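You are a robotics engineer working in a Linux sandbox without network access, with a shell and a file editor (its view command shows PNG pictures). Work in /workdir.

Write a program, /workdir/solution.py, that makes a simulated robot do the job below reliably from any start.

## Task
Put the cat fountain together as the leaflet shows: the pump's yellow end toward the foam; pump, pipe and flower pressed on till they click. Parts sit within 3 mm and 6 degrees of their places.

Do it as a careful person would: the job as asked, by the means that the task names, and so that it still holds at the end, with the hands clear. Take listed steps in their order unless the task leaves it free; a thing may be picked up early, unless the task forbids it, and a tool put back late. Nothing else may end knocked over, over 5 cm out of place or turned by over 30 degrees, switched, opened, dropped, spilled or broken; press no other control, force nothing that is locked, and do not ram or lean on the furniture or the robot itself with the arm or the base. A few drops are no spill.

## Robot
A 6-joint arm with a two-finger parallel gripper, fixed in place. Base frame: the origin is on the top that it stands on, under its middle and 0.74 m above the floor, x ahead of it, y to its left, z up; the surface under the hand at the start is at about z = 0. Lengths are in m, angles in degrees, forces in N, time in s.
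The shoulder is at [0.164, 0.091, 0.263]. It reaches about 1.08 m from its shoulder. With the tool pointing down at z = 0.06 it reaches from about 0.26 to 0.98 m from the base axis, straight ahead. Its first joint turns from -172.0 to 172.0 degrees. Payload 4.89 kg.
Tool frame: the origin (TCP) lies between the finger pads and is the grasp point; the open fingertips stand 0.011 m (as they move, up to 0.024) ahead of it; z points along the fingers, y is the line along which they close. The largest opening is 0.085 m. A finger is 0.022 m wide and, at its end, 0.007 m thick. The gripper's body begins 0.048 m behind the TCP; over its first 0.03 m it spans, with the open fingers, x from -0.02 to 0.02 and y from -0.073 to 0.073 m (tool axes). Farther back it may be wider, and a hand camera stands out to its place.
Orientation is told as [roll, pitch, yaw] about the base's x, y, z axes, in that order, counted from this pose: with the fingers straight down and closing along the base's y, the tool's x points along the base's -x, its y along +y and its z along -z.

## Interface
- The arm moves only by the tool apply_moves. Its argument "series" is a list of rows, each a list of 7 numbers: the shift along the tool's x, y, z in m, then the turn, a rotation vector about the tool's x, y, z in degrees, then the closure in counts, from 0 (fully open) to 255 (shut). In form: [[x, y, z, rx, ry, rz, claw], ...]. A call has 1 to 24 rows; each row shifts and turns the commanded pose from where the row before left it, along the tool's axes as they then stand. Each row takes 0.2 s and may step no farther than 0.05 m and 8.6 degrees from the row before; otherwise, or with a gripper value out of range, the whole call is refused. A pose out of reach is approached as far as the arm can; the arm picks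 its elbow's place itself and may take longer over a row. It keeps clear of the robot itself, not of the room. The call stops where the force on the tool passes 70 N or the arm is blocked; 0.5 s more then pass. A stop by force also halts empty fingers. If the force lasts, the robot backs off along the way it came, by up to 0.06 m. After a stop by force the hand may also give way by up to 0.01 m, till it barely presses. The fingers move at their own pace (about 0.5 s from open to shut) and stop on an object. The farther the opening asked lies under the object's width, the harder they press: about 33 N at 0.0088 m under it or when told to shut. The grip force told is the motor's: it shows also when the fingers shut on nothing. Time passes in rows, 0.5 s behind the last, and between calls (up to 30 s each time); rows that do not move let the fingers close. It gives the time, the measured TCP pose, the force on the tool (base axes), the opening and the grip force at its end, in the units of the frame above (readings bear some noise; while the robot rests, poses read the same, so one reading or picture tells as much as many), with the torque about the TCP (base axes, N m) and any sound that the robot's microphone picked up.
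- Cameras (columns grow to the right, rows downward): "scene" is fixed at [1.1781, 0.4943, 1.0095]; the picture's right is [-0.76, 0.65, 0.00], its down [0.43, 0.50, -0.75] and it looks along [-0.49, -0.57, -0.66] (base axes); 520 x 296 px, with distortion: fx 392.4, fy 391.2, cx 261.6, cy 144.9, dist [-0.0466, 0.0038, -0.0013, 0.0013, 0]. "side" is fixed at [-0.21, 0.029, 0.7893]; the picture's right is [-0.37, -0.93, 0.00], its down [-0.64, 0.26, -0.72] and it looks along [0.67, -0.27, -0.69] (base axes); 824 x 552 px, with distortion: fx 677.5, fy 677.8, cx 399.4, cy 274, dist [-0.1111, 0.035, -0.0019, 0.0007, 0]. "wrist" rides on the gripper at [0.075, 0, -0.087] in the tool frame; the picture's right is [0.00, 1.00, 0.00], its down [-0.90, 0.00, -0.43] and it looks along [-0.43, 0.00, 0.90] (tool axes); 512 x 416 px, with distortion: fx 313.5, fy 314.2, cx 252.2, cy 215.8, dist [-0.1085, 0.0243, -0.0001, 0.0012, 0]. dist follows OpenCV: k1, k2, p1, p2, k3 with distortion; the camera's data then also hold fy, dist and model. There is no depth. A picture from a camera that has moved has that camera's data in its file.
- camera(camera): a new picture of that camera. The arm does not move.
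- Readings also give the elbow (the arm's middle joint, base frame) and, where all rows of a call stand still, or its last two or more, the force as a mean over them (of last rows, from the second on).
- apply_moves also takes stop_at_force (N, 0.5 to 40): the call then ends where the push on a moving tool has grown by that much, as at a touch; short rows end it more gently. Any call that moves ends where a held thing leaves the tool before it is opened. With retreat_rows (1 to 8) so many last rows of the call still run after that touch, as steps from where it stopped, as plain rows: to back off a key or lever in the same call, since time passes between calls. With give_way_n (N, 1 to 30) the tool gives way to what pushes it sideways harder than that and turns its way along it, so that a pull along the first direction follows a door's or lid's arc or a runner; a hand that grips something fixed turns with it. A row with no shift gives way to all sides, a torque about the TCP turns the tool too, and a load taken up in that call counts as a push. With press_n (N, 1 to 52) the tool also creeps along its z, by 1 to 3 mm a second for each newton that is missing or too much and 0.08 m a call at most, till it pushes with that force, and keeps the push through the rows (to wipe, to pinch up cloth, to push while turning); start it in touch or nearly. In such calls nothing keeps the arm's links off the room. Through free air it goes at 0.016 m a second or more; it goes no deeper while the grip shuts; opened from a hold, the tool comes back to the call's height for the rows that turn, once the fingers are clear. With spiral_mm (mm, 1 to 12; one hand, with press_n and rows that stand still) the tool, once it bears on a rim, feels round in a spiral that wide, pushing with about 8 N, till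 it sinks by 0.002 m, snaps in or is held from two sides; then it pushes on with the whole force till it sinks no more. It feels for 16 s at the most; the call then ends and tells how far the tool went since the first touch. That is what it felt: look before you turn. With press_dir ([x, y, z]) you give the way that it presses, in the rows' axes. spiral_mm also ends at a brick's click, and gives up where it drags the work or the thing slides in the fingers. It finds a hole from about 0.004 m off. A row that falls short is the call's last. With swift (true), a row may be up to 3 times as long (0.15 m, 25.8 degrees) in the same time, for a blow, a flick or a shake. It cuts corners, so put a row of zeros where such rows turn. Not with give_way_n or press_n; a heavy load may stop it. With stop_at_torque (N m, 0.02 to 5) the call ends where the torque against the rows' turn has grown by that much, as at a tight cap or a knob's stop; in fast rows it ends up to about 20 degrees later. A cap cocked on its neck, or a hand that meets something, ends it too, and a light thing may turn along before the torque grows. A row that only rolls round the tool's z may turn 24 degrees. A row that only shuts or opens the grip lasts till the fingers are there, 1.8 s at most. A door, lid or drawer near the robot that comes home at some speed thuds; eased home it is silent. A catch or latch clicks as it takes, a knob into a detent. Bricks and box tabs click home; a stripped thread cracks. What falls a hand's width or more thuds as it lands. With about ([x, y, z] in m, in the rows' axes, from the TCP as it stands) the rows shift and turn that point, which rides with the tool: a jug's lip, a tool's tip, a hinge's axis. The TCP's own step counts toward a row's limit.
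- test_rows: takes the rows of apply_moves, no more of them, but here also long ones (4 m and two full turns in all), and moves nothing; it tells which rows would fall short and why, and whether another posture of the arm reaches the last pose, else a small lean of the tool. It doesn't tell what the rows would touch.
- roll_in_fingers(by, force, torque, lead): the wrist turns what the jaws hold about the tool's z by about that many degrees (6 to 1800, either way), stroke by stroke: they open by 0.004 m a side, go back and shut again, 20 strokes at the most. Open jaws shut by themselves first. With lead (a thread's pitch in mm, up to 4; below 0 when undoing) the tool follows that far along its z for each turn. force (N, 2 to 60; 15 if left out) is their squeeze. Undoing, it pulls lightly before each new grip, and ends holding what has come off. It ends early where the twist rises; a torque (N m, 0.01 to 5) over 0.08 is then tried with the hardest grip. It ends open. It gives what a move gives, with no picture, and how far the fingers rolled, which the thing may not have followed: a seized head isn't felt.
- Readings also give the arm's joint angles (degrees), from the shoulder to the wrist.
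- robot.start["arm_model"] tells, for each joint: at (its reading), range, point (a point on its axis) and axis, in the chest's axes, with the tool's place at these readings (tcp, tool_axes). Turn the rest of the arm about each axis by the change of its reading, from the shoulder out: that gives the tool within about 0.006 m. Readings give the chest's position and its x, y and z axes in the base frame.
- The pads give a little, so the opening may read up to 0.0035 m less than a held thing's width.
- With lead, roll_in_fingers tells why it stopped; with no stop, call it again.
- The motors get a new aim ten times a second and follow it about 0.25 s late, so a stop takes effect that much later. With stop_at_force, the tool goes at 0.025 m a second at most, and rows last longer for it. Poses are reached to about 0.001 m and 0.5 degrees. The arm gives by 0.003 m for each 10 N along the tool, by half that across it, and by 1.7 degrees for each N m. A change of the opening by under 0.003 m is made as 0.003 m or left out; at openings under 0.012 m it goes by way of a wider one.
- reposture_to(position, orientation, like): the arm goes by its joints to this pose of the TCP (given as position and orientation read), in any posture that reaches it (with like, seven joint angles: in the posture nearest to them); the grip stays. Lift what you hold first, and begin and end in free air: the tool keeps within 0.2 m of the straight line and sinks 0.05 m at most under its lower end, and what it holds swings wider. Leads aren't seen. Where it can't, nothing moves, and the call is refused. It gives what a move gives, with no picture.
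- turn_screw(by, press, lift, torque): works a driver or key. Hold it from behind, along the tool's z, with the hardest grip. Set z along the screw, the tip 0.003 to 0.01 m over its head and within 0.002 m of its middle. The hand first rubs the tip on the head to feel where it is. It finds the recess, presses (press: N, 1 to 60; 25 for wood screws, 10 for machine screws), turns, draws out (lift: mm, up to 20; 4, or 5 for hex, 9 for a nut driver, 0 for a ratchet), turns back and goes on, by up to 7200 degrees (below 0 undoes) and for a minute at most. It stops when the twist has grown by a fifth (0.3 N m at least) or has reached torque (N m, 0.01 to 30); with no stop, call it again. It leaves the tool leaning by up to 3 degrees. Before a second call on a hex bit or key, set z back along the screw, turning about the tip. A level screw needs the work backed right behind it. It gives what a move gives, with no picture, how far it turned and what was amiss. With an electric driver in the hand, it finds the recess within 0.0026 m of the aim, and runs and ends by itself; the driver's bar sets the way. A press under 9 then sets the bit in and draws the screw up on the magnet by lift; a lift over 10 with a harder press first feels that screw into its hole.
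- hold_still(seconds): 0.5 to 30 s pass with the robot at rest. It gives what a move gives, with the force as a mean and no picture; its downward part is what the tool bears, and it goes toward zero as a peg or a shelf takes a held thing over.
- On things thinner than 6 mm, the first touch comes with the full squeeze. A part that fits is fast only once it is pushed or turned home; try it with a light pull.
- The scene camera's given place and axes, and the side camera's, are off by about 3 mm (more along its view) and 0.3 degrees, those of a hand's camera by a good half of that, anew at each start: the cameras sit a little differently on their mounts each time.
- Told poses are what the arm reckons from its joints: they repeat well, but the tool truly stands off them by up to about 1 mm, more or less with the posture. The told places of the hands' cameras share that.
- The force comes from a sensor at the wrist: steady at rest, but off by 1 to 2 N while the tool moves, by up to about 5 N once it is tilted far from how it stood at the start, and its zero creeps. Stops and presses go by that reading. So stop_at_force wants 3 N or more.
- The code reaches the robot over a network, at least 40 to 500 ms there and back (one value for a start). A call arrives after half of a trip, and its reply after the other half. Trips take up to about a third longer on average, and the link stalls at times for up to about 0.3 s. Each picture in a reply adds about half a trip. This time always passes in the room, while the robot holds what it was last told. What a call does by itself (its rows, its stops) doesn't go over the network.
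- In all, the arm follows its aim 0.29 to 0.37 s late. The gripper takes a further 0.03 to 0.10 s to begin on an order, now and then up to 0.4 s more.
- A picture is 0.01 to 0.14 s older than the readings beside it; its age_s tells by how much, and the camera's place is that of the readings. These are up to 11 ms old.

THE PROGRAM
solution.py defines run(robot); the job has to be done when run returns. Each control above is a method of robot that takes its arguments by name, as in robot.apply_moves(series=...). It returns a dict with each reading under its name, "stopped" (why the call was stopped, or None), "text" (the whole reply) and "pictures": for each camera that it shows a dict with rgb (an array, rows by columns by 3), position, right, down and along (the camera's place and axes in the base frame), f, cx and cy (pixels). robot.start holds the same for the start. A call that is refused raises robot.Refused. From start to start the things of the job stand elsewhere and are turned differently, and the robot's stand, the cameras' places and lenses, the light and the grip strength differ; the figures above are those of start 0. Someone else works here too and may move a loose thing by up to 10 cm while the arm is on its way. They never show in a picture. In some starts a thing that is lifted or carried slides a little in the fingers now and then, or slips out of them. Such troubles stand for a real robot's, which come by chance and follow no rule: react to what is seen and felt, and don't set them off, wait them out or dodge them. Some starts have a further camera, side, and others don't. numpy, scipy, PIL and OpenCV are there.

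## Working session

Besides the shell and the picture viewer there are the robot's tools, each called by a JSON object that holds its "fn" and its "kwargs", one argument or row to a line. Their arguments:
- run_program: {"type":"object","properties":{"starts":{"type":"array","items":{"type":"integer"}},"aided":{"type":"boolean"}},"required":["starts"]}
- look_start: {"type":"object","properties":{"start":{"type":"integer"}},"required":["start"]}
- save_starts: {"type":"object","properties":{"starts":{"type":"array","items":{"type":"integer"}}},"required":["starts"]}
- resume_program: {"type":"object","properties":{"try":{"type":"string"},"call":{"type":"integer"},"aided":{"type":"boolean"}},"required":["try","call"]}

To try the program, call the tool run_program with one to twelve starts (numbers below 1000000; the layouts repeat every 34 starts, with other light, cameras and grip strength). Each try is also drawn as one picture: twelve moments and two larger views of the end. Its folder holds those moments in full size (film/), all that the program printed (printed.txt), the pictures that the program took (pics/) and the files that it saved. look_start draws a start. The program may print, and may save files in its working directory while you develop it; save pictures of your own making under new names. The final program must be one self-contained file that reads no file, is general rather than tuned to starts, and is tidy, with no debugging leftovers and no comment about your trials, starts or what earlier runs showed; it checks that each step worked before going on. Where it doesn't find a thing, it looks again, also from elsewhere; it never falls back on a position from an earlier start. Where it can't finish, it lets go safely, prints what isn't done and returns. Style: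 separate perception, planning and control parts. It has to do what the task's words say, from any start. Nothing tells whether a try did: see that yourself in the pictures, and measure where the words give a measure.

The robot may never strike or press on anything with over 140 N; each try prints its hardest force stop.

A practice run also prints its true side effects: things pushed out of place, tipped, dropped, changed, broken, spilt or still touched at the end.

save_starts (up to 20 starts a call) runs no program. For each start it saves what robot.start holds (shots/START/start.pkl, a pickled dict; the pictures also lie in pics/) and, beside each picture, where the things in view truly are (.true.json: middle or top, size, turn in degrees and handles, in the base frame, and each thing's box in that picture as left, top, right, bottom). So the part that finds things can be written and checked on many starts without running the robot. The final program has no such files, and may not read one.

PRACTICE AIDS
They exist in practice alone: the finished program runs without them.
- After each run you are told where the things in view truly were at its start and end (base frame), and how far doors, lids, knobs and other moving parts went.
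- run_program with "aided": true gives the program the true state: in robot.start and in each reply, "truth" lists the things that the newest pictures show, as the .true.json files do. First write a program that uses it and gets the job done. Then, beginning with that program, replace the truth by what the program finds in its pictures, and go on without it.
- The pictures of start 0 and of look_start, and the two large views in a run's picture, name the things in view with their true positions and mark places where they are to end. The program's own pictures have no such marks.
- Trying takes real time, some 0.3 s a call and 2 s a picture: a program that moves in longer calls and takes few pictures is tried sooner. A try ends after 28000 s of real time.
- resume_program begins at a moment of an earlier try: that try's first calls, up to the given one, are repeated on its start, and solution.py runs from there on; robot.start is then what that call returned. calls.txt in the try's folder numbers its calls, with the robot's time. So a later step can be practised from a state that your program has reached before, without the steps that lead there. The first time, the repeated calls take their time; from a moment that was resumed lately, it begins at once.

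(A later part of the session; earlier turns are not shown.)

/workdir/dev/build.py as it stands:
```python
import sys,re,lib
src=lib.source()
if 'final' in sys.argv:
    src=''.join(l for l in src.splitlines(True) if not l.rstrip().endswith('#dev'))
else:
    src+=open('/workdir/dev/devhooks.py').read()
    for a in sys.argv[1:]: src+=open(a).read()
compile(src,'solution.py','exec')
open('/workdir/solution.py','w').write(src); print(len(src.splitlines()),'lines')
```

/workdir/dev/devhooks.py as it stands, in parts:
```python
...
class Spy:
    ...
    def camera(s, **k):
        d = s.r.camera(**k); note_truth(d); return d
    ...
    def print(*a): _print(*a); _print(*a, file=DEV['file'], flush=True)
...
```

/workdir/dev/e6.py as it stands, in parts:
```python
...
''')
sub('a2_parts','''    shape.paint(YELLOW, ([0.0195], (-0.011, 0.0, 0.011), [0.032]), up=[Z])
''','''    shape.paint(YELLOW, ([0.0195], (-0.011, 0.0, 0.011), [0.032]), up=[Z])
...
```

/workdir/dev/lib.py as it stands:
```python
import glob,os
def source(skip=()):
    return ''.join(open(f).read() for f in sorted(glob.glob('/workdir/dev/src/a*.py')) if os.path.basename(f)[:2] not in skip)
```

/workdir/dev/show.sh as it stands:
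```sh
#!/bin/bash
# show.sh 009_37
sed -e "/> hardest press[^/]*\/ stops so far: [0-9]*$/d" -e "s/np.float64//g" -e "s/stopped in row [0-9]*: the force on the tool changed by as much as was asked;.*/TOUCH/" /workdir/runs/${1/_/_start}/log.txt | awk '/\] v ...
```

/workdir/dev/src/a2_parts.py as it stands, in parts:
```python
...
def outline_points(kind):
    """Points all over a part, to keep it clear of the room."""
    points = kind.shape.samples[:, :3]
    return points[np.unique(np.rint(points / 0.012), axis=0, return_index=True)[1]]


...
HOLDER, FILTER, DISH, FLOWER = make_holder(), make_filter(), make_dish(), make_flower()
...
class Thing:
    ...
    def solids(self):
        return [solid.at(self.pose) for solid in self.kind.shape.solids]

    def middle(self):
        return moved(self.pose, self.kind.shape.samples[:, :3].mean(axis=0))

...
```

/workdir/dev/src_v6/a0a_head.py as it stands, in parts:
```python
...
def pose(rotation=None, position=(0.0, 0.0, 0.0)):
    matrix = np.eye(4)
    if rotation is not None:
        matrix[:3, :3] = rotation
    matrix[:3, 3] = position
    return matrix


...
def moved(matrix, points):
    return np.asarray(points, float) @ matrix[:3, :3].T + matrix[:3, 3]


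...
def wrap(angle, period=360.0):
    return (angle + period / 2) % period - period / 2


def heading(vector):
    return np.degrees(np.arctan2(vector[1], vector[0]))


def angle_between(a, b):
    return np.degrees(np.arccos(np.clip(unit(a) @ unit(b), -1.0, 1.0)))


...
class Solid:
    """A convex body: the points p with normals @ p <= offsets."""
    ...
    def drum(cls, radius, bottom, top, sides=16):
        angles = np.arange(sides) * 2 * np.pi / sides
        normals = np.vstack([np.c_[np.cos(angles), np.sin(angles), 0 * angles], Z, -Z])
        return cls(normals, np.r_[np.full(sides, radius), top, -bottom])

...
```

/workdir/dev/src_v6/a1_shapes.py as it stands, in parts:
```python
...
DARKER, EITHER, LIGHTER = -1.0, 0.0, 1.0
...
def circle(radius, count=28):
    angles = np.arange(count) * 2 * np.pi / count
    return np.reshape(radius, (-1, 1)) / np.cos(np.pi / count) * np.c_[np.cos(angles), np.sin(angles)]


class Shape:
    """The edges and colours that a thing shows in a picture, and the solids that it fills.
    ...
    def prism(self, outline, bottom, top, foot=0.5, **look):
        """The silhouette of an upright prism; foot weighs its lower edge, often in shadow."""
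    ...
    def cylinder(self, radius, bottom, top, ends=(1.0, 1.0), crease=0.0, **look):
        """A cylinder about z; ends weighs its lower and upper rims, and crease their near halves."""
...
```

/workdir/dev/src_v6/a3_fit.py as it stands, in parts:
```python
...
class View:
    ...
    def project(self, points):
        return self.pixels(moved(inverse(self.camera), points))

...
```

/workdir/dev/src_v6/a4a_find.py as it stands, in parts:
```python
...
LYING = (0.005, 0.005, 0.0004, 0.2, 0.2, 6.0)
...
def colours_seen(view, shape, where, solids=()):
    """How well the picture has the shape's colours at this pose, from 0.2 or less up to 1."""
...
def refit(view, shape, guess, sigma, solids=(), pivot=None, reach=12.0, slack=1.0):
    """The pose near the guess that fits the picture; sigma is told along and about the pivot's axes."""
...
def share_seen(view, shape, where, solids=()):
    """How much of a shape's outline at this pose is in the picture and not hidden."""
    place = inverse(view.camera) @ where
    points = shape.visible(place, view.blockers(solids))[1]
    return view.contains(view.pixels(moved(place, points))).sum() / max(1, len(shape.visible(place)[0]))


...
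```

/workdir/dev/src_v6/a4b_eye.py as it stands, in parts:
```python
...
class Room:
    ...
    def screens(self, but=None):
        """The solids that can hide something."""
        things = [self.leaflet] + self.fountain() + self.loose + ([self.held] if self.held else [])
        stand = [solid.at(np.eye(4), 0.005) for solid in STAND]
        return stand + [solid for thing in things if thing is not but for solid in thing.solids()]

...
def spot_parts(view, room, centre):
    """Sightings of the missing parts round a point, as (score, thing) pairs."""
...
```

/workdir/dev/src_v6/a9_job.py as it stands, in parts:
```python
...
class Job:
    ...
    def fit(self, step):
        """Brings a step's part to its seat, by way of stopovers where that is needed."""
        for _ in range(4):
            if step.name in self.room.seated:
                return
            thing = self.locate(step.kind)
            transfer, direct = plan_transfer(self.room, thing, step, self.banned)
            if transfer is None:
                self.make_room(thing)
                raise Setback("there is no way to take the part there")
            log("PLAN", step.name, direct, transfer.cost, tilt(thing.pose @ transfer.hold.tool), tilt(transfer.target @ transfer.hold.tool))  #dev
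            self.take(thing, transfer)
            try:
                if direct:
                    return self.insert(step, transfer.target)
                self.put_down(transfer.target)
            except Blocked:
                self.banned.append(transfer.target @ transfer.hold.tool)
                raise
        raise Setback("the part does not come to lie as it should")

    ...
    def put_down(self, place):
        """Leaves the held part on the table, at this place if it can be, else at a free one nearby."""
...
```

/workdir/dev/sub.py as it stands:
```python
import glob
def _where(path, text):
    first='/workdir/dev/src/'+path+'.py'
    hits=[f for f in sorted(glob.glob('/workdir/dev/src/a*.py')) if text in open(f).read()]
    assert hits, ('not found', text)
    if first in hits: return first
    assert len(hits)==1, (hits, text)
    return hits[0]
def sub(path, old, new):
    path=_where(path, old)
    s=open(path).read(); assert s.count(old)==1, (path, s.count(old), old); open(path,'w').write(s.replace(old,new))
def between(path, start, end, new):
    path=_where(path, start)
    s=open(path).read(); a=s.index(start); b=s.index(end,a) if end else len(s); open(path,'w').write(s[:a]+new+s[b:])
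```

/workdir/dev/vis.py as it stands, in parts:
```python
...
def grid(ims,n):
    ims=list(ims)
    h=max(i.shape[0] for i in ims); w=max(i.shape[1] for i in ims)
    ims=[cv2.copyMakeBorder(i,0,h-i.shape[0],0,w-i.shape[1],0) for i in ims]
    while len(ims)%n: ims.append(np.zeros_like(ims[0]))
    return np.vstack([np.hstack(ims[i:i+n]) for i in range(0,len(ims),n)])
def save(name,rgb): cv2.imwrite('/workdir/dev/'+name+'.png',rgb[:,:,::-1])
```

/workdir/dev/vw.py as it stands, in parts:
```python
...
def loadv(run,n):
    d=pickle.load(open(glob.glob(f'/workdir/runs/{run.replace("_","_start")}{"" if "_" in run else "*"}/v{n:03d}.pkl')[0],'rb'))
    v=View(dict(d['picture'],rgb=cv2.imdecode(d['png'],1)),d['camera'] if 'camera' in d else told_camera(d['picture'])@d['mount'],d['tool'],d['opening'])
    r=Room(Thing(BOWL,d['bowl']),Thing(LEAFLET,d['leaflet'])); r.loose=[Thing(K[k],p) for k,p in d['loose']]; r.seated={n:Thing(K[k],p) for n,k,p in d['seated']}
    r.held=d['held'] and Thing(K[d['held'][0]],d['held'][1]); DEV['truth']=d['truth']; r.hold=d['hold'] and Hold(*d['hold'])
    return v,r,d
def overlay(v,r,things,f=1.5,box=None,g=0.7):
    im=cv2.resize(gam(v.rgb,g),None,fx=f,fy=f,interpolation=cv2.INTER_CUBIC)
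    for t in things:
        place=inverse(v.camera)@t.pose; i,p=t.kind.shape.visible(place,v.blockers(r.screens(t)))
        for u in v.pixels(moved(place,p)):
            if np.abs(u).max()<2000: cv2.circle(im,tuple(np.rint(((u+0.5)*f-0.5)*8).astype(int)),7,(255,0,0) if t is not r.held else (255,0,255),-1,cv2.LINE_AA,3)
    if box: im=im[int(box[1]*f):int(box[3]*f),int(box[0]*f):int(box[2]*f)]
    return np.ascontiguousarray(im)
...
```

```bash
cd /workdir/dev; cat > e.py <<'E'
import sys; sys.argv=['x']
exec(open('/workdir/dev/vw.py').read().split("if __name__")[0])
def log(*a): pass
ims=[]
for n in (84,88,91,109,111,128,129):
    v,r,d=loadv('029_77',n); r.fallen.add(FLOWER); r.loose=[]; c=v.camera
    S=sorted(spot_parts(v,r,(0.457,-0.126)),key=lambda p:-p[0])
    S=[p for p in S if abs(p[1].pose[2,2])<0.1]
    s,t=S[0]; x,y=v.project(t.middle()).astype(int)
    e=refit(v,FLOWER.shape,t.pose,LYING,r.screens())
    print(n,round(s,2),round(e.score,2),round(colours_seen(v,FLOWER.shape,t.pose,r.screens()),2),round(share_seen(v,FLOWER.shape,t.pose,r.screens()),2))
    im=overlay(v,r,[t],4,(max(0,x-48),max(0,y-48),x+48,y+48)); ims.append(cv2.resize(im,(384,384)))
save('a',grid(ims,4))
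E
python3 e.py
```

```text
84 0.26 0.35 0.73 0.94
88 0.21 0.38 0.73 0.46
91 0.19 0.45 0.42 1.0
109 0.24 0.39 0.63 0.75
111 0.41 0.42 0.98 1.0
128 0.4 0.42 0.98 1.0
129 0.34 0.4 0.86 1.0
```

View /workdir/dev/a.png

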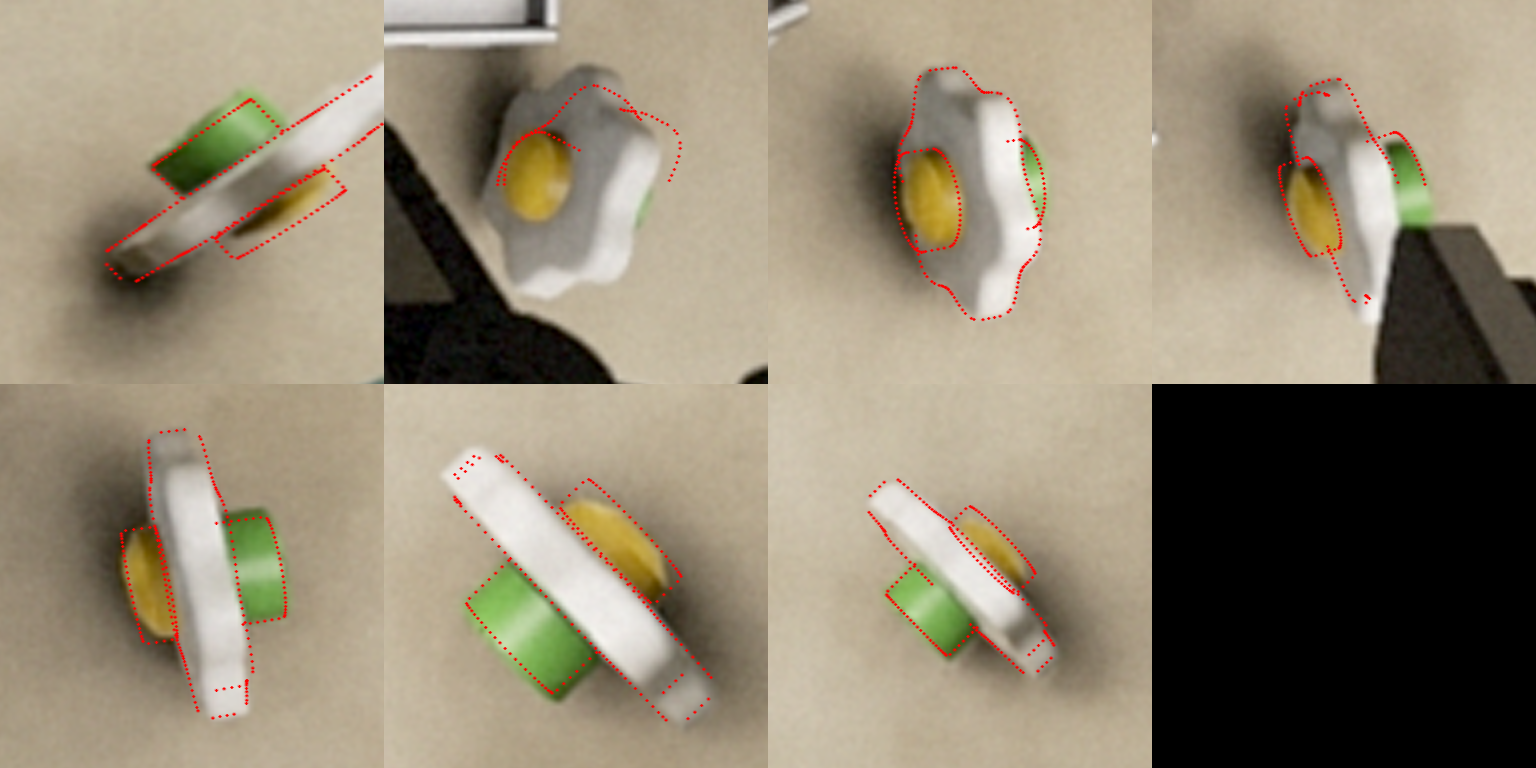

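```bash
cd /workdir/dev; cat > t_flower.py <<'E'
import sys,glob; sys.argv=['x']
exec(open('/workdir/dev/vw.py').read().split("if __name__")[0])
def log(*a): pass
def variant(stem, dome, thick=(0.0118,0.0175)):
    shape = Shape(0.0015)
    waves = 6 * np.arange(60) * 2 * np.pi / 60
    petals = circle(0.0234 - 0.0025 * np.cos(waves) + 0.0002 * np.cos(2 * waves), 60)
    shape.prism(petals, *thick, foot=1.0, radius=0.0018)
    shape.solids.append(Solid.drum(0.0225, 0.01, 0.0193))
    if stem: shape.cylinder(stem, 0.0, 0.01, ends=(1, 0))
    else: shape.solids.append(Solid.drum(0.01,0,0.01))
    if dome:
        r,z,rr=dome
        shape.prism(circle(r,28), z, z, foot=1.0, radius=rr, tone=DARKER, weight=(r+rr)/r)
        shape.solids.append(Solid.drum(0.009, 0.0193, 0.026))
    else: shape.cylinder(0.0108, 0.021, 0.027, tone=DARKER)
    shape.spots=FLOWER.shape.spots
    return shape
V={'old':variant(0,None),'stem':variant(0.011,None),'d1':variant(0.011,(0.004,0.021,0.007)),'d2':variant(0.011,(0.004,0.02,0.007)),'d3':variant(0.011,(0.003,0.02,0.008)),'d4':variant(0.011,(0.004,0.02,0.007),(0.0121,0.0172)),'d5':variant(0.011,(0.0045,0.0205,0.007),(0.0121,0.0172))}
cases=[]
for path in sorted(glob.glob('/workdir/runs/027_*')):
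    run=path.split('/')[-1].replace('_start','_'); ns=sorted(int(f[-7:-4]) for f in glob.glob(path+'/v*.pkl'))
    for n in ns[-9:]:
        v,r,d=loadv(run,n); t=d['truth'].get('flower')
        if not t: continue
        if r.held and r.held.kind is FLOWER: cases.append(('held',v,r,r.held,t[0]))
        elif 'flower' in r.seated: cases.append(('seated',v,r,r.seated['flower'],t[0]))
        elif d['label'].startswith('confirm') and len(r.loose)==1: cases.append(('lying',v,r,r.loose[0],t[0]))
for n in (84,88,91,109,111,128,129):
    v,r,d=loadv('029_77',n); r.fallen.add(FLOWER); r.loose=[]
    S=[p for p in sorted(spot_parts(v,r,(0.457,-0.126)),key=lambda p:-p[0]) if abs(p[1].pose[2,2])<0.1]
    cases.append(('edge',v,r,S[0][1],d['truth']['flower'][0]))
for name,shape in V.items():
    R={}
    for c,v,r,t,tr in cases:
        f=refit(v,shape,t.pose,(0.002,0.002,0.0004,0.3,0.3,3) if c!='edge' else (0.002,0.002,0.0004,5,5,3),r.screens(t),slack=1.6 if c=='held' else 1.0)
        e=(moved(f.pose,(0,0,0.014))-tr['centre'])*1e3; ec=v.camera[:3,:3].T@(e*(1,1,0))
        R.setdefault(c,[]).append((f.score,np.hypot(*e[:2]),ec[1],abs(wrap(heading(f.pose[:2,0])-tr['yaw'],60))))
    print(name,{c:(len(x),np.round(np.mean(x,axis=0),2).tolist(),round(min(np.array(x)[:,0]),2)) for c,x in R.items()})
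E
python3 t_flower.py | sed 's/np.float64//g'
```

```text
old {'lying': (22, [0.69, 0.87, 0.08, 0.25], (0.58)), 'held': (40, [0.56, 0.78, 0.2, 0.36], (0.46)), 'seated': (12, [0.54, 0.99, -0.1, 0.4], (0.44)), 'edge': (7, [0.43, 1.82, 0.08, 6.65], (0.31))}
stem {'lying': (22, [0.69, 0.87, 0.08, 0.25], (0.58)), 'held': (40, [0.56, 0.78, 0.2, 0.36], (0.46)), 'seated': (12, [0.54, 0.99, -0.1, 0.4], (0.44)), 'edge': (7, [0.42, 1.87, 0.07, 7.18], (0.38))}
d1 {'lying': (22, [0.76, 0.88, 0.06, 0.26], (0.6)), 'held': (40, [0.65, 0.79, 0.2, 0.36], (0.54)), 'seated': (12, [0.58, 0.97, -0.1, 0.39], (0.47)), 'edge': (7, [0.45, 1.68, 0.07, 8.12], (0.31))}
d2 {'lying': (22, [0.77, 0.88, 0.08, 0.25], (0.64)), 'held': (40, [0.63, 0.82, 0.28, 0.49], (0.47)), 'seated': (12, [0.59, 0.97, -0.1, 0.39], (0.48)), 'edge': (7, [0.46, 1.63, -0.14, 6.76], (0.35))}
d3 {'lying': (22, [0.78, 0.89, 0.06, 0.26], (0.65)), 'held': (40, [0.65, 0.81, 0.26, 0.47], (0.47)), 'seated': (12, [0.59, 0.97, -0.1, 0.39], (0.48)), 'edge': (7, [0.45, 1.74, 0.02, 7.87], (0.32))}
d4 {'lying': (22, [0.76, 0.89, 0.09, 0.25], (0.64)), 'held': (40, [0.61, 0.91, 0.32, 0.53], (0.46)), 'seated': (12, [0.59, 0.97, -0.1, 0.41], (0.48)), 'edge': (7, [0.46, 1.53, 0.02, 7.86], (0.36))}
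d5 {'lying': (22, [0.67, 0.88, 0.04, 0.25], (0.51)), 'held': (40, [0.58, 0.83, 0.13, 0.41], (0.45)), 'seated': (12, [0.47, 1.03, -0.1, 0.45], (0.38)), 'edge': (7, [0.45, 2.01, -0.17, 7.7], (0.33))}
```

```bash
cd /workdir/dev; cat > e1.py <<'E'
from sub import *
sub('a2_parts', '''    shape.solids.append(Solid.drum(0.0225, 0.01, 0.0193))
    shape.cylinder(0.01, 0.0, 0.01, ends=(1, 0))
    shape.cylinder(0.0108, 0.021, 0.027, tone=DARKER)
''','''    shape.cylinder(0.0105, 0.0, 0.01, ends=(1, 0))
    shape.prism(circle(0.004), 0.0208, 0.0208, foot=1.0, radius=0.007, tone=DARKER, weight=2.75)  # the domed middle
    shape.solids += [Solid.drum(0.0225, 0.01, 0.0193), Solid.drum(0.0095, 0.0193, 0.027)]
''')
E
python3 e1.py; cat > e.py <<'E'
import sys; sys.argv=['x']
exec(open('/workdir/dev/vw.py').read().split("if __name__")[0])
def log(*a): pass
for n in (84,88,91,92,94,95,100,101,109,111,128,129):
    v,r,d=loadv('029_77',n); r.fallen.add(FLOWER); r.loose=[]; c=v.camera
    S=sorted(spot_parts(v,r,c[:3,3]+c[:3,2]*(0.03-c[2,3])/c[2,2]),key=lambda p:-p[0])[:3]
    print(n,[(round(float(s),2),np.round((t.middle()-(0.457,-0.126,0.027))*1e3).tolist(),round(angle_between(t.pose[:3,2],Z))) for s,t in S])
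print(FLOWER.radius, FLOWER.shape.samples[:,:3].mean(axis=0), len(outline_points(FLOWER)), outline_points(FLOWER)[:,2].max())
E
python3 e.py; cat t_order.py | head -30
```

```text
84 [(0.3, [2.0, -0.0, -0.0], 90), (0.28, [1.0, 1.0, -0.0], 90), (0.24, [6.0, 6.0, 0.0], 90)]
88 [(0.21, [2.0, -1.0, 0.0], 90), (0.21, [0.0, -0.0, 0.0], 90), (0.17, [-0.0, 3.0, 0.0], 90)]
91 [(0.18, [2.0, -1.0, -0.0], 90), (0.15, [1.0, -1.0, -10.0], 36), (0.15, [1.0, 1.0, 0.0], 90)]
92 [(0.06, [511.0, -494.0, -10.0], 36), (0.04, [513.0, -496.0, 0.0], 90)]
94 [(0.23, [-625.0, -188.0, 0.0], 90), (0.23, [-624.0, -191.0, 0.0], 90), (0.22, [-623.0, -193.0, 0.0], 90)]
95 [(0.21, [-645.0, -81.0, 0.0], 90), (0.2, [-645.0, -81.0, 0.0], 90), (0.19, [-643.0, -83.0, 0.0], 90)]
100 [(0.25, [-655.0, -179.0, 0.0], 90), (0.25, [-654.0, -178.0, -0.0], 90), (0.24, [-652.0, -178.0, -0.0], 90)]
101 [(0.23, [-646.0, -107.0, 0.0], 90), (0.22, [-644.0, -108.0, 0.0], 90), (0.21, [-646.0, -107.0, 0.0], 90)]
109 [(0.33, [-0.0, -0.0, -0.0], 90), (0.28, [-1.0, 2.0, 0.0], 90), (0.27, [-2.0, -2.0, -0.0], 90)]
111 [(0.47, [1.0, -1.0, 0.0], 90), (0.44, [1.0, -1.0, 0.0], 90), (0.43, [1.0, -1.0, 0.0], 90)]
128 [(0.44, [2.0, -1.0, -0.0], 90), (0.44, [2.0, -1.0, 0.0], 90), (0.4, [2.0, -1.0, 0.0], 90)]
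129 [(0.41, [1.0, 0.0, -0.0], 90), (0.41, [1.0, 0.0, -0.0], 90), (0.33, [1.0, 0.0, 0.0], 90)]
0.02613581823054574 [-0.   -0.    0.01] 27 0.0208
import sys,glob,json,os; A=sys.argv; sys.argv=['x']
exec(open('/workdir/dev/vw.py').read().split("if __name__")[0])
keys={'ratio':lambda s,t:s/t.kind.plain,'abs':lambda s,t:s,'margin':lambda s,t:s-t.kind.plain}
res={k:[] for k in keys}
for f in sorted(glob.glob('sight/*.pkl')):
    b,l,S=pickle.load(open(f,'rb'))
    for name,key in keys.items():
        r=Room(Thing(BOWL,b),Thing(LEAFLET,l)); acc=[]; out=None
        for i,s in enumerate(S):
            for sc,k,p,e in s:
                t=Thing(K[k],p); t.err=e; acc.append((sc,t))
            r.loose=[]
            for sc,t in sorted(acc,key=lambda x:-key(*x)):
                if sc>t.kind.plain+.13 and t.kind in r.missing() and r.has_space_for(t): r.loose.append(t); t.sc=sc
            if not r.missing(): break
        res[name].append(f"{i+1}{'' if not r.missing() else '?'+','.join(k.name for k in r.missing())} "+' '.join(f'{t.kind.name}:{t.err}:{t.sc:.2f}' for t in r.loose if t.err))
    print(f[6:-4],*[f'{res[k][-1]:35}' for k in keys])
```

```bash
cd /workdir/dev; cat > e1.py <<'E'
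from sub import *
sub('a9_job','''            self.put_down(transfer.target)
        self.origin, self.banned, room.berth''','''            self.put_down(transfer.target)
        elif room.berth < 0.003:
            self.scout.phantoms.append(thing)
        self.origin, self.banned, room.berth''')
E
python3 e1.py; cat t_slips.py | head -40; grep -h -E "left the tool" /workdir/runs/0{1,2,3}*/log.txt | sed -E 's/^\[[0-9]+\] +> //' | cut -c1-60 | sort | uniq -c | sort -rn | head -30
```

```text
import sys,glob,re; A=sys.argv; sys.argv=['x']
exec(open('/workdir/dev/vw.py').read().split("if __name__")[0])
for pat in A[1:]:
  for path in sorted(glob.glob('/workdir/runs/'+pat.replace('_','_start')+'*')):
    run=path.split('/')[-1].replace('_start','_'); n=0; L=open(path+'/log.txt').read().splitlines(); tg=0; ng=0
    for l in L:
        m=re.match(r'\[(\d+)\] view (\d+)',l)
        if m: n=int(m[2]); t=int(m[1])
        m=re.match(r'\[(\d+)\] gripped',l)
        if m: tg=int(m[1]); ng=n
        if 'has left the fingers' in l:
            v,r,d=loadv(run,n); k=d['held'][0]; v0,r0,d0=loadv(run,ng)
            c0=min(d0['truth'][k][:2],key=lambda t:np.linalg.norm(np.array(t['centre'])-d0['tool'][:3,3]))
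            try: d1=loadv(run,n+1)[2]
            except Exception: d1=d
            c1=min(d1['truth'][k][:2],key=lambda t:np.linalg.norm(np.array(t['centre'])-d['tool'][:3,3]))
            print(run,n,k,'dt',t-tg,'held pose',d['held'][1][:3,3]*100,'from',c0['centre'],c0['tilt'],'to',c1['centre'],c1['tilt'],'open',d['opening'])
     11 stopped in row 6: the held thing left the tool; the commande
      8 stopped in row 7: the held thing left the tool; the commande
      6 stopped in row 5: the held thing left the tool; the commande
      2 stopped in row 1: the held thing left the tool; the commande
      2 second filter: the arm stopped on its way (stopped in row 6:
      2 pump: the arm stopped on its way (stopped in row 5: the held
      2 first filter: the arm stopped on its way (stopped in row 7: 
      2 first filter: the arm stopped on its way (stopped in row 6: 
      2 filter holder: the arm stopped on its way (stopped in row 6:
      1 stopped in row 4: the held thing left the tool; the commande
      1 stopped in row 3: the held thing left the tool; the commande
      1 second filter: the arm stopped on its way (stopped in row 7:
      1 second filter: the arm stopped on its way (stopped in row 4:
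      1 second filter: the arm stopped on its way (stopped in row 11
      1 pump: the arm stopped on its way (stopped in row 7: the held
      1 pipe: the arm stopped on its way (stopped in row 6: the held
      1 pipe: the arm stopped on its way (stopped in row 1: the held
      1 heard: thud / stopped in row 6: the held thing left the tool
      1 heard: thud / stopped in row 11: the held thing left the too
      1 heard: thud / stopped in row 10: the held thing left the too
      1 flower: the arm stopped on its way (stopped in row 5: the he
      1 first filter: the arm stopped on its way (stopped in row 5: 
      1 first filter: the arm stopped on its way (stopped in row 3: 
      1 dish: the arm stopped on its way (stopped in row 6: the held
      1 dish: the arm stopped on its way (stopped in row 5: the held
```

```bash
cd /workdir/dev; timeout 500 python3 t_slips.py 01 02 2>&1 | cut -c1-200 | tail -50
```

```text
010_40 12 pump dt 4 held pose [ 80.16 -19.69   7.39] from [0.847, -0.283, 0.02] 0 to [0.827, -0.239, 0.02] 0 open 0.0
010_40 85 filter dt 2 held pose [ 64.64 -16.63   8.47] from [0.647, -0.167, 0.06] 0 to [0.649, -0.166, 0.063] 3 open 0.0
010_55 30 pipe dt 2 held pose [ 18.37 -28.66   3.22] from [0.184, -0.287, 0.038] 0 to [0.189, -0.289, 0.038] 0 open 0.0097
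010_55 46 filter dt 2 held pose [ 39.41 -43.72   3.21] from [0.395, -0.437, 0.008] 0 to [0.396, -0.437, 0.008] 0 open 0.0
011_44 37 holder dt 3 held pose [ 48.52 -18.4    7.75] from [0.486, -0.184, 0.015] 0 to [0.482, -0.187, 0.015] 0 open 0.0
011_44 59 dish dt 2 held pose [18.71 20.21  3.25] from [0.183, 0.199, 0.017] 0 to [0.188, 0.203, 0.017] 0 open 0.0444
015_42 23 pipe dt 2 held pose [ 71.54 -16.76   8.25] from [0.725, -0.186, 0.011] 93 to [0.758, -0.227, 0.012] 91 open 0.0
Traceback (most recent call last):
  File "/workdir/dev/t_slips.py", line 5, in <module>
    run=path.split('/')[-1].replace('_start','_'); n=0; L=open(path+'/log.txt').read().splitlines(); tg=0; ng=0
                                                          ~~~~^^^^^^^^^^^^^^^^^
FileNotFoundError: [Errno 2] No such file or directory: '/workdir/runs/016_start47/log.txt'
```

```bash
cd /workdir/dev; sed -i "s|  for path in sorted(glob.glob('/workdir/runs/'+pat.replace('_','_start')+'\*')):|&\n    if not glob.glob(path+'/log.txt'): continue|" t_slips.py; timeout 500 python3 t_slips.py 017 018 019 02 2>&1 | cut -c1-200 | tail -50
```

```text
019_47 57 dish dt 2 held pose [32.94 28.02  7.66] from [0.33, 0.28, 0.017] 0 to [0.33, 0.28, 0.017] 0 open 0.0
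020_50 53 dish dt 1 held pose [ 73.81 -38.16   7.03] from [0.738, -0.381, 0.017] 0 to [0.737, -0.382, 0.017] 0 open 0.0
020_52 10 pump dt 4 held pose [16.94 30.61  8.47] from [0.102, 0.338, 0.02] 0 to [0.138, 0.323, 0.02] 0 open 0.0
020_53 42 filter dt 1 held pose [ 46.62 -50.88   7.59] from [0.467, -0.509, 0.008] 0 to [0.466, -0.508, 0.008] 0 open 0.0
020_53 46 filter dt 2 held pose [ 46.56 -50.84   4.69] from [0.466, -0.508, 0.008] 0 to [0.466, -0.508, 0.008] 0 open 0.0
020_53 57 filter dt 3 held pose [ 27.98 -81.54   6.52] from [0.374, -0.834, 0.008] 0 to [0.337, -0.835, 0.008] 0 open 0.0
020_53 74 flower dt 4 held pose [ 31.64 -63.35  11.81] from [0.449, -0.683, 0.014] 0 to [0.23, -0.647, 0.014] 0 open 0.0
020_56 27 holder dt 2 held pose [ 36.41 -70.7    7.75] from [0.364, -0.709, 0.015] 0 to [0.364, -0.709, 0.015] 0 open 0.0
020_56 43 filter dt 2 held pose [ 47.15 -91.03   7.24] from [0.464, -0.921, 0.008] 0 to [0.47, -0.914, 0.008] 0 open 0.0
020_56 48 filter dt 6 held pose [ 35.24 -89.36   9.79] from [0.47, -0.914, 0.008] 0 to [0.378, -0.905, 0.008] 0 open 0.0
020_56 53 filter dt 5 held pose [ 36.85 -70.23   9.97] from [0.378, -0.905, 0.008] 0 to [0.375, -0.76, 0.008] 0 open 0.0
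020_58 11 pump dt 4 held pose [ 81.98 -30.74   8.01] from [0.913, -0.341, 0.02] 0 to [0.864, -0.326, 0.02] 0 open 0.0
020_58 64 filter dt 2 held pose [ 53.21 -39.76   7.67] from [0.533, -0.398, 0.008] 0 to [0.488, -0.455, 0.008] 180 open 0.0
023_62 44 filter dt 3 held pose [ 51.61 -41.33   7.72] from [0.516, -0.414, 0.008] 0 to [0.528, -0.436, 0.008] 0 open 0.0088
023_62 54 filter dt 2 held pose [ 26.02 -47.33   7.67] from [0.26, -0.474, 0.008] 0 to [0.282, -0.483, 0.008] 0 open 0.0032
027_74 10 pump dt 2 held pose [ 84.68 -28.22   7.66] from [0.847, -0.283, 0.02] 0 to [0.844, -0.291, 0.02] 0 open 0.0
027_74 30 pipe dt 2 held pose [49.6  -6.73  8.03] from [0.495, -0.047, 0.01] 92 to [0.443, 0.008, 0.01] 92 open 0.0
027_74 60 dish dt 2 held pose [ 87.68 -45.17   7.69] from [0.88, -0.451, 0.017] 0 to [0.875, -0.451, 0.017] 0 open 0.0
027_75 53 dish dt 2 held pose [ 71.74 -37.78   7.62] from [0.717, -0.378, 0.017] 0 to [0.72, -0.376, 0.017] 0 open 0.008
027_80 48 filter dt 5 held pose [ 36.56 -34.74   9.42] from [0.141, -0.488, 0.008] 0 to [0.322, -0.39, 0.008] 0 open 0.0
027_80 53 filter dt 2 held pose [ 32.27 -38.9    7.58] from [0.322, -0.39, 0.008] 0 to [0.305, -0.402, 0.008] 0 open 0.0
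027_82 24 pipe dt 1 held pose [  6.97 -67.83   8.74] from [0.051, -0.639, 0.011] 93 to [0.062, -0.648, 0.01] 92 open 0.0
027_83 47 dish dt 2 held pose [ 75.56 -37.94   7.74] from [0.756, -0.379, 0.017] 0 to [0.756, -0.38, 0.017] 0 open 0.0
027_84 27 pipe dt 4 held pose [ 26.13 -46.15   8.99] from [0.198, -0.392, 0.011] 93 to [0.191, -0.444, 0.01] 92 open 0.0
028_77 15 pump dt 3 held pose [ 59.44 -45.43   7.7 ] from [0.595, -0.454, 0.02] 0 to [0.567, -0.454, 0.02] 0 open 0.0
```

```bash
cd /workdir/dev; cat > st_b.py <<'E'
SEED=1; SHARE=(0.15,0.85)
MODES={'pump':'r','foam':'r','pipe':'r','filter holder':'r','first filter':'r','second filter':'r','dish':'r','flower':'r'}
E
python3 build.py stress.py st_b.py
```

```text
2334 lines
```

{"fn": "run_program", "kwargs": {
  "starts": [87,88,89,90],
  "aided": true
}}

```text
start 87: the program ran to its end; ended at 1429 s after 493 calls; force stops 0; side effects: none; picture: runs/031_start87/film.png
truly, at the start (base frame, m): fountain bowl middle [0.21, -0.536, 0.035], turned 3.0 degrees; foam strainer middle [0.163, -0.248, 0.014], turned 36.0 degrees; filter holder middle [0.21, -0.784, 0.015], turned -61.0 degrees; carbon filter middle [0.467, -0.509, 0.008], turned 69.0 degrees; carbon filter middle [0.374, -0.834, 0.008], turned 174.0 degrees; drinking dish middle [0.44, -0.258, 0.017], turned -29.0 degrees; fountain pump middle [0.163, -0.369, 0.02], turned -105.0 degrees; riser pipe middle [0.541, -0.857, 0.011], turned 15.0 degrees; flower spout middle [0.449, -0.683, 0.014], turned 14.0 degrees
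truly, at the end (base frame, m): fountain bowl middle [0.21, -0.536, 0.035], turned 3.0 degrees; foam strainer middle [0.163, -0.248, 0.014], turned 36.0 degrees; filter holder middle [0.21, -0.784, 0.015], turned -61.0 degrees; carbon filter middle [0.325, -0.36, 0.008], turned 60.0 degrees; carbon filter middle [0.374, -0.834, 0.008], turned 174.0 degrees; drinking dish middle [0.44, -0.258, 0.017], turned -29.0 degrees; fountain pump middle [0.213, -0.504, 0.032], turned -8.0 degrees; riser pipe middle [0.541, -0.857, 0.011], turned 15.0 degrees; flower spout middle [0.449, -0.683, 0.014], turned 14.0 degrees; ribbed drying mat middle [0.42, 0.03, 0.003], turned -89.0 degrees
pump: stress drop
pump: there is no way to take the part there
pump: there is no way to take the part there
pump: there is no way to take the part there
pump: there is no way to take the part there
pump: there is no way to take the part there
pump: there is no way to take the part there
pump: there is no way to take the part there
pump: there is no way to take the part there
pump: there is no way to take the part there
pump: the part has been moved
pump: the fingers did not close on the part
pump: the part has been moved
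pump: the fingers did not close on the part
Stopped: gave up on the pump
Not done: pump, foam, pipe, filter holder, first filter, second filter, dish, flower

start 88: the program ran to its end; ended at 2153 s after 736 calls; force stops 0; side effects: none; picture: runs/031_start88/film.png
truly, at the start (base frame, m): fountain bowl middle [0.18, -0.484, 0.035], turned -55.0 degrees; foam strainer middle [0.268, -0.309, 0.014], turned -173.0 degrees; filter holder middle [0.102, -0.729, 0.015], turned 162.0 degrees; carbon filter middle [0.408, -0.586, 0.008], turned 93.0 degrees; carbon filter middle [0.375, -0.835, 0.008], turned -158.0 degrees; drinking dish middle [0.404, -0.418, 0.017], turned 83.0 degrees; fountain pump middle [0.48, -0.225, 0.02], turned -122.0 degrees; riser pipe middle [0.455, -0.928, 0.011], turned -81.0 degrees; flower spout middle [0.321, -0.681, 0.014], turned -180.0 degrees
truly, at the end (base frame, m): fountain bowl middle [0.18, -0.484, 0.035], turned -55.0 degrees; foam strainer middle [0.268, -0.309, 0.014], turned -173.0 degrees; filter holder middle [0.102, -0.729, 0.015], turned 162.0 degrees; carbon filter middle [0.408, -0.586, 0.008], turned 93.0 degrees; carbon filter middle [0.426, -0.711, 0.008], turned -150.0 degrees; drinking dish middle [0.404, -0.418, 0.017], turned 83.0 degrees; fountain pump middle [0.364, -0.343, 0.029], turned -89.0 degrees; riser pipe middle [0.455, -0.928, 0.011], turned -81.0 degrees; flower spout middle [0.321, -0.681, 0.014], turned -180.0 degrees; long oak board middle [0.42, -1.07, 0.008], turned -91.0 degrees
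pump: stress drop
pump: there is no way to take the part there
pump: there is no way to take the part there
pump: there is no way to take the part there
pump: there is no way to take the part there
pump: there is no way to take the part there
pump: the part is not where it was seen
pump: there is no way to take the part there
pump: there is no way to take the part there
pump: there is no way to take the part there
pump: there is no way to take the part there
pump: there is no way to take the part there
pump: there is no way to take the part there
pump: there is no way to take the part there
Stopped: gave up on the pump
Not done: pump, foam, pipe, filter holder, first filter, second filter, dish, flower

start 89: the program ran to its end; ended at 3960 s after 1535 calls; force stops 0; side effects: none; picture: runs/031_start89/film.png
truly, at the start (base frame, m): fountain bowl middle [0.568, -0.106, 0.035], turned 149.0 degrees; foam strainer middle [0.819, -0.275, 0.014], turned 73.0 degrees; filter holder middle [0.29, -0.166, 0.015], turned -93.0 degrees; carbon filter middle [0.395, -0.437, 0.008], turned -90.0 degrees; carbon filter middle [0.226, -0.506, 0.008], turned 95.0 degrees; drinking dish middle [0.588, -0.415, 0.017], turned -170.0 degrees; fountain pump middle [0.81, -0.182, 0.02], turned -132.0 degrees; riser pipe middle [0.184, -0.287, 0.038], turned -153.0 degrees; flower spout middle [0.332, -0.363, 0.014], turned 6.0 degrees
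truly, at the end (base frame, m): fountain bowl middle [0.568, -0.106, 0.035], turned 149.0 degrees; foam strainer middle [0.533, -0.086, 0.02], turned 149.0 degrees; filter holder middle [0.568, -0.106, 0.063], turned -31.0 degrees; carbon filter middle [0.521, -0.078, 0.06], turned -31.0 degrees; carbon filter middle [0.615, -0.134, 0.06], turned 149.0 degrees; drinking dish middle [0.583, -0.26, 0.052], turned 155.0 degrees; fountain pump middle [0.568, -0.106, 0.026], turned 149.0 degrees; riser pipe middle [0.568, -0.106, 0.076], turned -92.0 degrees; flower spout middle [0.332, -0.363, 0.014], turned 6.0 degrees; leaflet middle [0.629, -0.627, 0.133], turned -179.0 degrees; ribbed drying mat middle [1.08, -0.37, 0.003], turned -179.0 degrees
pump: stress drop
foam: stress drop
pipe: stress drop
filter holder: stress drop
first filter: stress drop
second filter: stress drop
dish: stress drop
dish: the part was not found
dish: the part was not found
dish: the part was not found
dish: the part was not found
dish: the part was not found
dish: the part was not found
dish: the part was not found
dish: the part was not found
dish: the part was not found
dish: the part was not found
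dish: the part was not found
dish: the part was not found
dish: the part was not found
Stopped: gave up on the dish
Not done: dish, flower

start 90: the program ran to its end; ended at 1851 s after 727 calls; force stops 0; side effects: none; picture: runs/031_start90/film.png
truly, at the start (base frame, m): fountain bowl middle [0.38, -0.473, 0.035], turned 57.0 degrees; foam strainer middle [0.485, -0.31, 0.014], turned 140.0 degrees; filter holder middle [0.364, -0.709, 0.015], turned 5.0 degrees; carbon filter middle [0.464, -0.921, 0.008], turned -28.0 degrees; carbon filter middle [0.509, -0.745, 0.008], turned -173.0 degrees; drinking dish middle [0.266, -0.193, 0.017], turned -155.0 degrees; fountain pump middle [0.504, -0.233, 0.02], turned -133.0 degrees; riser pipe middle [0.174, -0.867, 0.011], turned 32.0 degrees; flower spout middle [0.307, -0.907, 0.014], turned 92.0 degrees
truly, at the end (base frame, m): fountain bowl middle [0.38, -0.473, 0.035], turned 57.0 degrees; foam strainer middle [0.402, -0.44, 0.02], turned 57.0 degrees; filter holder middle [0.178, -0.702, 0.015], turned -30.0 degrees; carbon filter middle [0.464, -0.921, 0.008], turned -28.0 degrees; carbon filter middle [0.509, -0.745, 0.008], turned -173.0 degrees; drinking dish middle [0.266, -0.193, 0.017], turned -155.0 degrees; fountain pump middle [0.38, -0.473, 0.026], turned 57.0 degrees; riser pipe middle [0.115, -0.688, 0.016], turned 97.0 degrees; flower spout middle [0.307, -0.907, 0.014], turned 92.0 degrees
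pump: stress drop
pump: the part has left the fingers
pump: the part has slipped on the way
foam: stress drop
pipe: stress drop
pipe: there is no way to take the part there
pipe: there is no way to take the part there
pipe: there is no way to take the part there
pipe: the part is not where it was seen
pipe: there is no way to take the part there
pipe: there is no way to take the part there
pipe: the part has been moved
pipe: there is no way to take the part there
pipe: there is no way to take the part there
pipe: there is no way to take the part there
pipe: the part has been moved
pipe: the part has been moved
pipe: the part has been moved
Stopped: gave up on the pipe
Not done: pipe, filter holder, first filter, second filter, dish, flower
```

```bash
cd /workdir/dev; python3 build.py; for r in 87 88 89 90; do echo == $r; ./show.sh 031_$r | grep -n -E "DROP|perched|CLEARING|PLAN|: " | grep -v " > " | cut -c1-200 | head -24; done
```

```text
2287 lines
== 87
20:[67] PLAN pump True 0.14 0.0 0.0
25:[90] DROP pump r [ 0.21 -0.51  0.11] 0.11 from bowl [-0.    0.02]
26:pump: stress drop
114:pump: there is no way to take the part there
181:pump: there is no way to take the part there
253:pump: there is no way to take the part there
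285:pump: there is no way to take the part there
357:pump: there is no way to take the part there
390:pump: there is no way to take the part there
466:v162 [1044] perched dish [(0.41, '218.4,233.5,57', 34, 98), (0.34, '233.6,230.8,117', 28, 90), (0.09, '304.2,267.4,-20', 25, 87), (0.08, '245.6,240.6,140', 23, 90)]
467:v163 [1048] perched filter [(0.69, '270.1,-27.3,78', 29, 89), (0.2, '265.1,-7.6,-17', 17, 60), (0.13, '276.9,-29.5,77', 24, 89), (0.13, '266.2,-4.8,-13', 30, 81)]
468:[1048] CLEARING filter 0.03
475:pump: there is no way to take the part there
540:pump: there is no way to take the part there
545:pump: there is no way to take the part there
618:[1380] PLAN pump False 4.7 45.01 45.0
620:pump: the part has been moved
621:[1386] PLAN pump False 3.67 35.01 35.0
625:pump: the fingers did not close on the part
626:[1408] PLAN pump False 5.89 54.99 55.0
628:pump: the part has been moved
629:[1411] PLAN pump False 3.67 34.99 35.0
633:pump: the fingers did not close on the part
634:Stopped: gave up on the pump
== 88
15:[52] PLAN pump True 0.14 0.01 0.0
20:[72] DROP pump r [ 0.36 -0.35  0.09] 0.11 from bowl [-0.01  0.23]
22:pump: stress drop
92:v35 [234] perched dish [(0.6, '3.1,0.0,-2', 6, 11), (0.46, '16.2,2.0,-93', 32, 91), (0.44, '-14.4,0.8,89', 21, 87), (0.37, '40.3,-90.7,174', 29, 87)]
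93:v36 [238] perched foam [(0.29, '6.1,-2.8,-95', 32, 101), (0.23, '-6.5,-40.0,175', 13, 18), (0.21, '5.9,-5.2,-97', 30, 102), (0.21, '-18.8,-3.6,14', 9, 3)]
94:v37 [243] perched bowl [(0.38, '-111.5,-80.3,31', 84, 108), (0.32, '-127.1,-80.1,40', 25, 70), (0.29, '-81.4,-124.0,35', 83, 89), (0.29, '-115.1,-76.8,39', 84, 69)]
95:v38 [250] perched filter [(0.49, '55.0,-239.9,91', 28, 81), (0.46, '82.7,-243.4,-90', 39, 116), (0.13, '-43.1,-318.0,64', 32, 101), (0.11, '-46.0,-336.9,127', 31, 85)]
96:v39 [253] perched flower [(0.58, '45.2,-233.5,2', 45, 104), (0.29, '37.1,-231.6,2', 36, 105), (0.22, '41.0,-278.3,176', 46, 114), (0.18, '37.0,-271.8,-179', 36, 95)]
97:v40 [257] perched holder [(0.22, '-174.6,-357.7,-106', 34, 99), (0.21, '-185.9,-351.8,-22', 25, 77), (0.06, '-294.3,-368.4,-18', 38, 88), (0.06, '-301.4,-361.8,156', 12, 15)]
98:v41 [261] perched filter [(0.67, '-13.2,-476.4,111', 33, 87), (0.62, '4.9,-520.6,112', 32, 86), (0.12, '4.1,-516.8,112', 28, 86), (0.11, '-12.0,-479.2,111', 33, 87)]
99:[261] CLEARING filter 0.27
106:pump: there is no way to take the part there
178:v70 [446] perched pipe [(0.04, '115.0,-571.2,-153', 22, 68), (0.03, '83.7,-572.5,178', 37, 114)]
179:v71 [449] perched flower [(0.52, '12.9,-234.3,3', 41, 105), (0.43, '28.0,-253.3,-90', 39, 97), (0.12, '-52.0,-328.0,70', 33, 103), (0.1, '47.1,-232.5,2', 41, 104)]
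180:v72 [453] perched filter [(0.67, '85.5,-357.6,118', 33, 87), (0.58, '109.0,-396.5,118', 35, 94), (0.11, '110.2,-398.9,119', 23, 87), (0.08, '123.2,-384.0,120', 3, 18)]
181:[453] CLEARING filter 0.26
188:pump: there is no way to take the part there
263:pump: there is no way to take the part there
326:pump: there is no way to take the part there
358:pump: there is no way to take the part there
431:[1019] PLAN pump False 2.51 45.02 45.0
433:pump: the part is not where it was seen
503:pump: there is no way to take the part there
575:pump: there is no way to take the part there
== 89
28:[105] PLAN pump True 0.09 0.02 0.0
33:[126] DROP pump r [ 0.77 -0.17  0.08] 0.66 from bowl [-0.21 -0.05]
34:pump: stress drop
38:[132] PLAN pump True 0.07 0.0 0.0
56:[174] PLAN foam True 0.09 0.01 0.0
61:[192] DROP foam r [ 0.78 -0.24  0.09] 0.27 from bowl [-0.26  0.01]
62:foam: stress drop
65:[198] PLAN foam True 0.08 0.0 0.0
78:[232] PLAN pipe True 0.01 0.04 0.0
83:[254] DROP pipe r [ 0.23 -0.29  0.08] 0.39 from bowl [0.19 0.33]
85:pipe: stress drop
90:[261] PLAN pipe True 0.0 0.03 0.0
108:[304] PLAN filter holder True 0.08 5.0 5.0
113:[323] DROP filter holder r [ 0.47 -0.15  0.14] 0.23 from bowl [0.06 0.09]
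114:filter holder: stress drop
117:[330] PLAN filter holder True 0.06 0.09 0.0
130:[370] PLAN first filter True 0.28 0.0 0.0
135:[391] DROP first filter r [ 0.46 -0.2   0.1 ] 0.23 from bowl [0.04 0.14]
136:first filter: stress drop
140:[398] PLAN first filter True 0.31 0.02 0.0
153:[438] PLAN second filter True 0.28 0.01 0.0
158:[462] DROP second filter r [ 0.59 -0.21  0.13] 0.22 from bowl [-0.07  0.08]
159:second filter: stress drop
163:[468] PLAN second filter False 4.42 55.01 35.0
== 90
25:[78] PLAN pump True 0.18 0.02 0.0
31:[107] DROP pump r [ 0.46 -0.35  0.09] 0.68 from bowl [0.15 0.  ]
32:pump: stress drop
37:[114] PLAN pump False 4.59 44.99 45.0
44:pump: the part has left the fingers
46:pump: the part has slipped on the way
53:[161] PLAN pump False 2.05 0.02 0.0
60:[194] PLAN pump False 3.29 45.0 45.0
67:[233] PLAN pump True 0.01 0.0 0.0
86:[275] PLAN foam True 0.08 0.01 0.0
91:[292] DROP foam r [ 0.47 -0.33  0.08] 0.19 from bowl [0.17 0.  ]
93:foam: stress drop
96:[298] PLAN foam True 0.06 0.02 0.0
109:[333] PLAN pipe True 2.65 55.0 37.6
114:[356] DROP pipe r [ 0.23 -0.72  0.06] 41.35 from bowl [-0.29 -0.01]
115:pipe: stress drop
169:pipe: there is no way to take the part there
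249:pipe: there is no way to take the part there
314:pipe: there is no way to take the part there
372:v143 [907] perched filter [(0.39, '155.8,-166.9,112', 16, 90), (0.38, '172.4,-174.7,117', 22, 91), (0.21, '149.1,-220.8,-7', 6, 27), (0.12, '112.2,-281.6,5', 12, 19)]
373:v144 [910] perched flower [(0.43, '-1.1,-173.3,6', 5, 16), (0.33, '-10.0,-158.6,5', 10, 8), (0.2, '-71.1,-253.0,-130', 17, 91), (0.16, '71.2,-255.2,54', 17, 93)]
374:v145 [915] perched filter [(0.58, '113.6,64.7,55', 20, 85), (0.56, '113.2,56.2,53', 16, 86), (0.37, '199.7,-43.2,5', 12, 22), (0.32, '282.1,38.8,5', 10, 16)]
375:v146 [918] perched holder [(0.41, '57.4,23.0,5', 8, 9), (0.38, '62.5,169.3,17', 16, 84), (0.35, '190.3,3.2,141', 21, 90)]
376:v147 [922] perched bowl [(0.57, '105.6,79.1,53', 28, 103), (0.38, '85.6,276.4,6', 6, 19), (0.36, '84.0,281.1,15', 26, 110), (0.35, '261.4,258.6,-57', 54, 89)]
```

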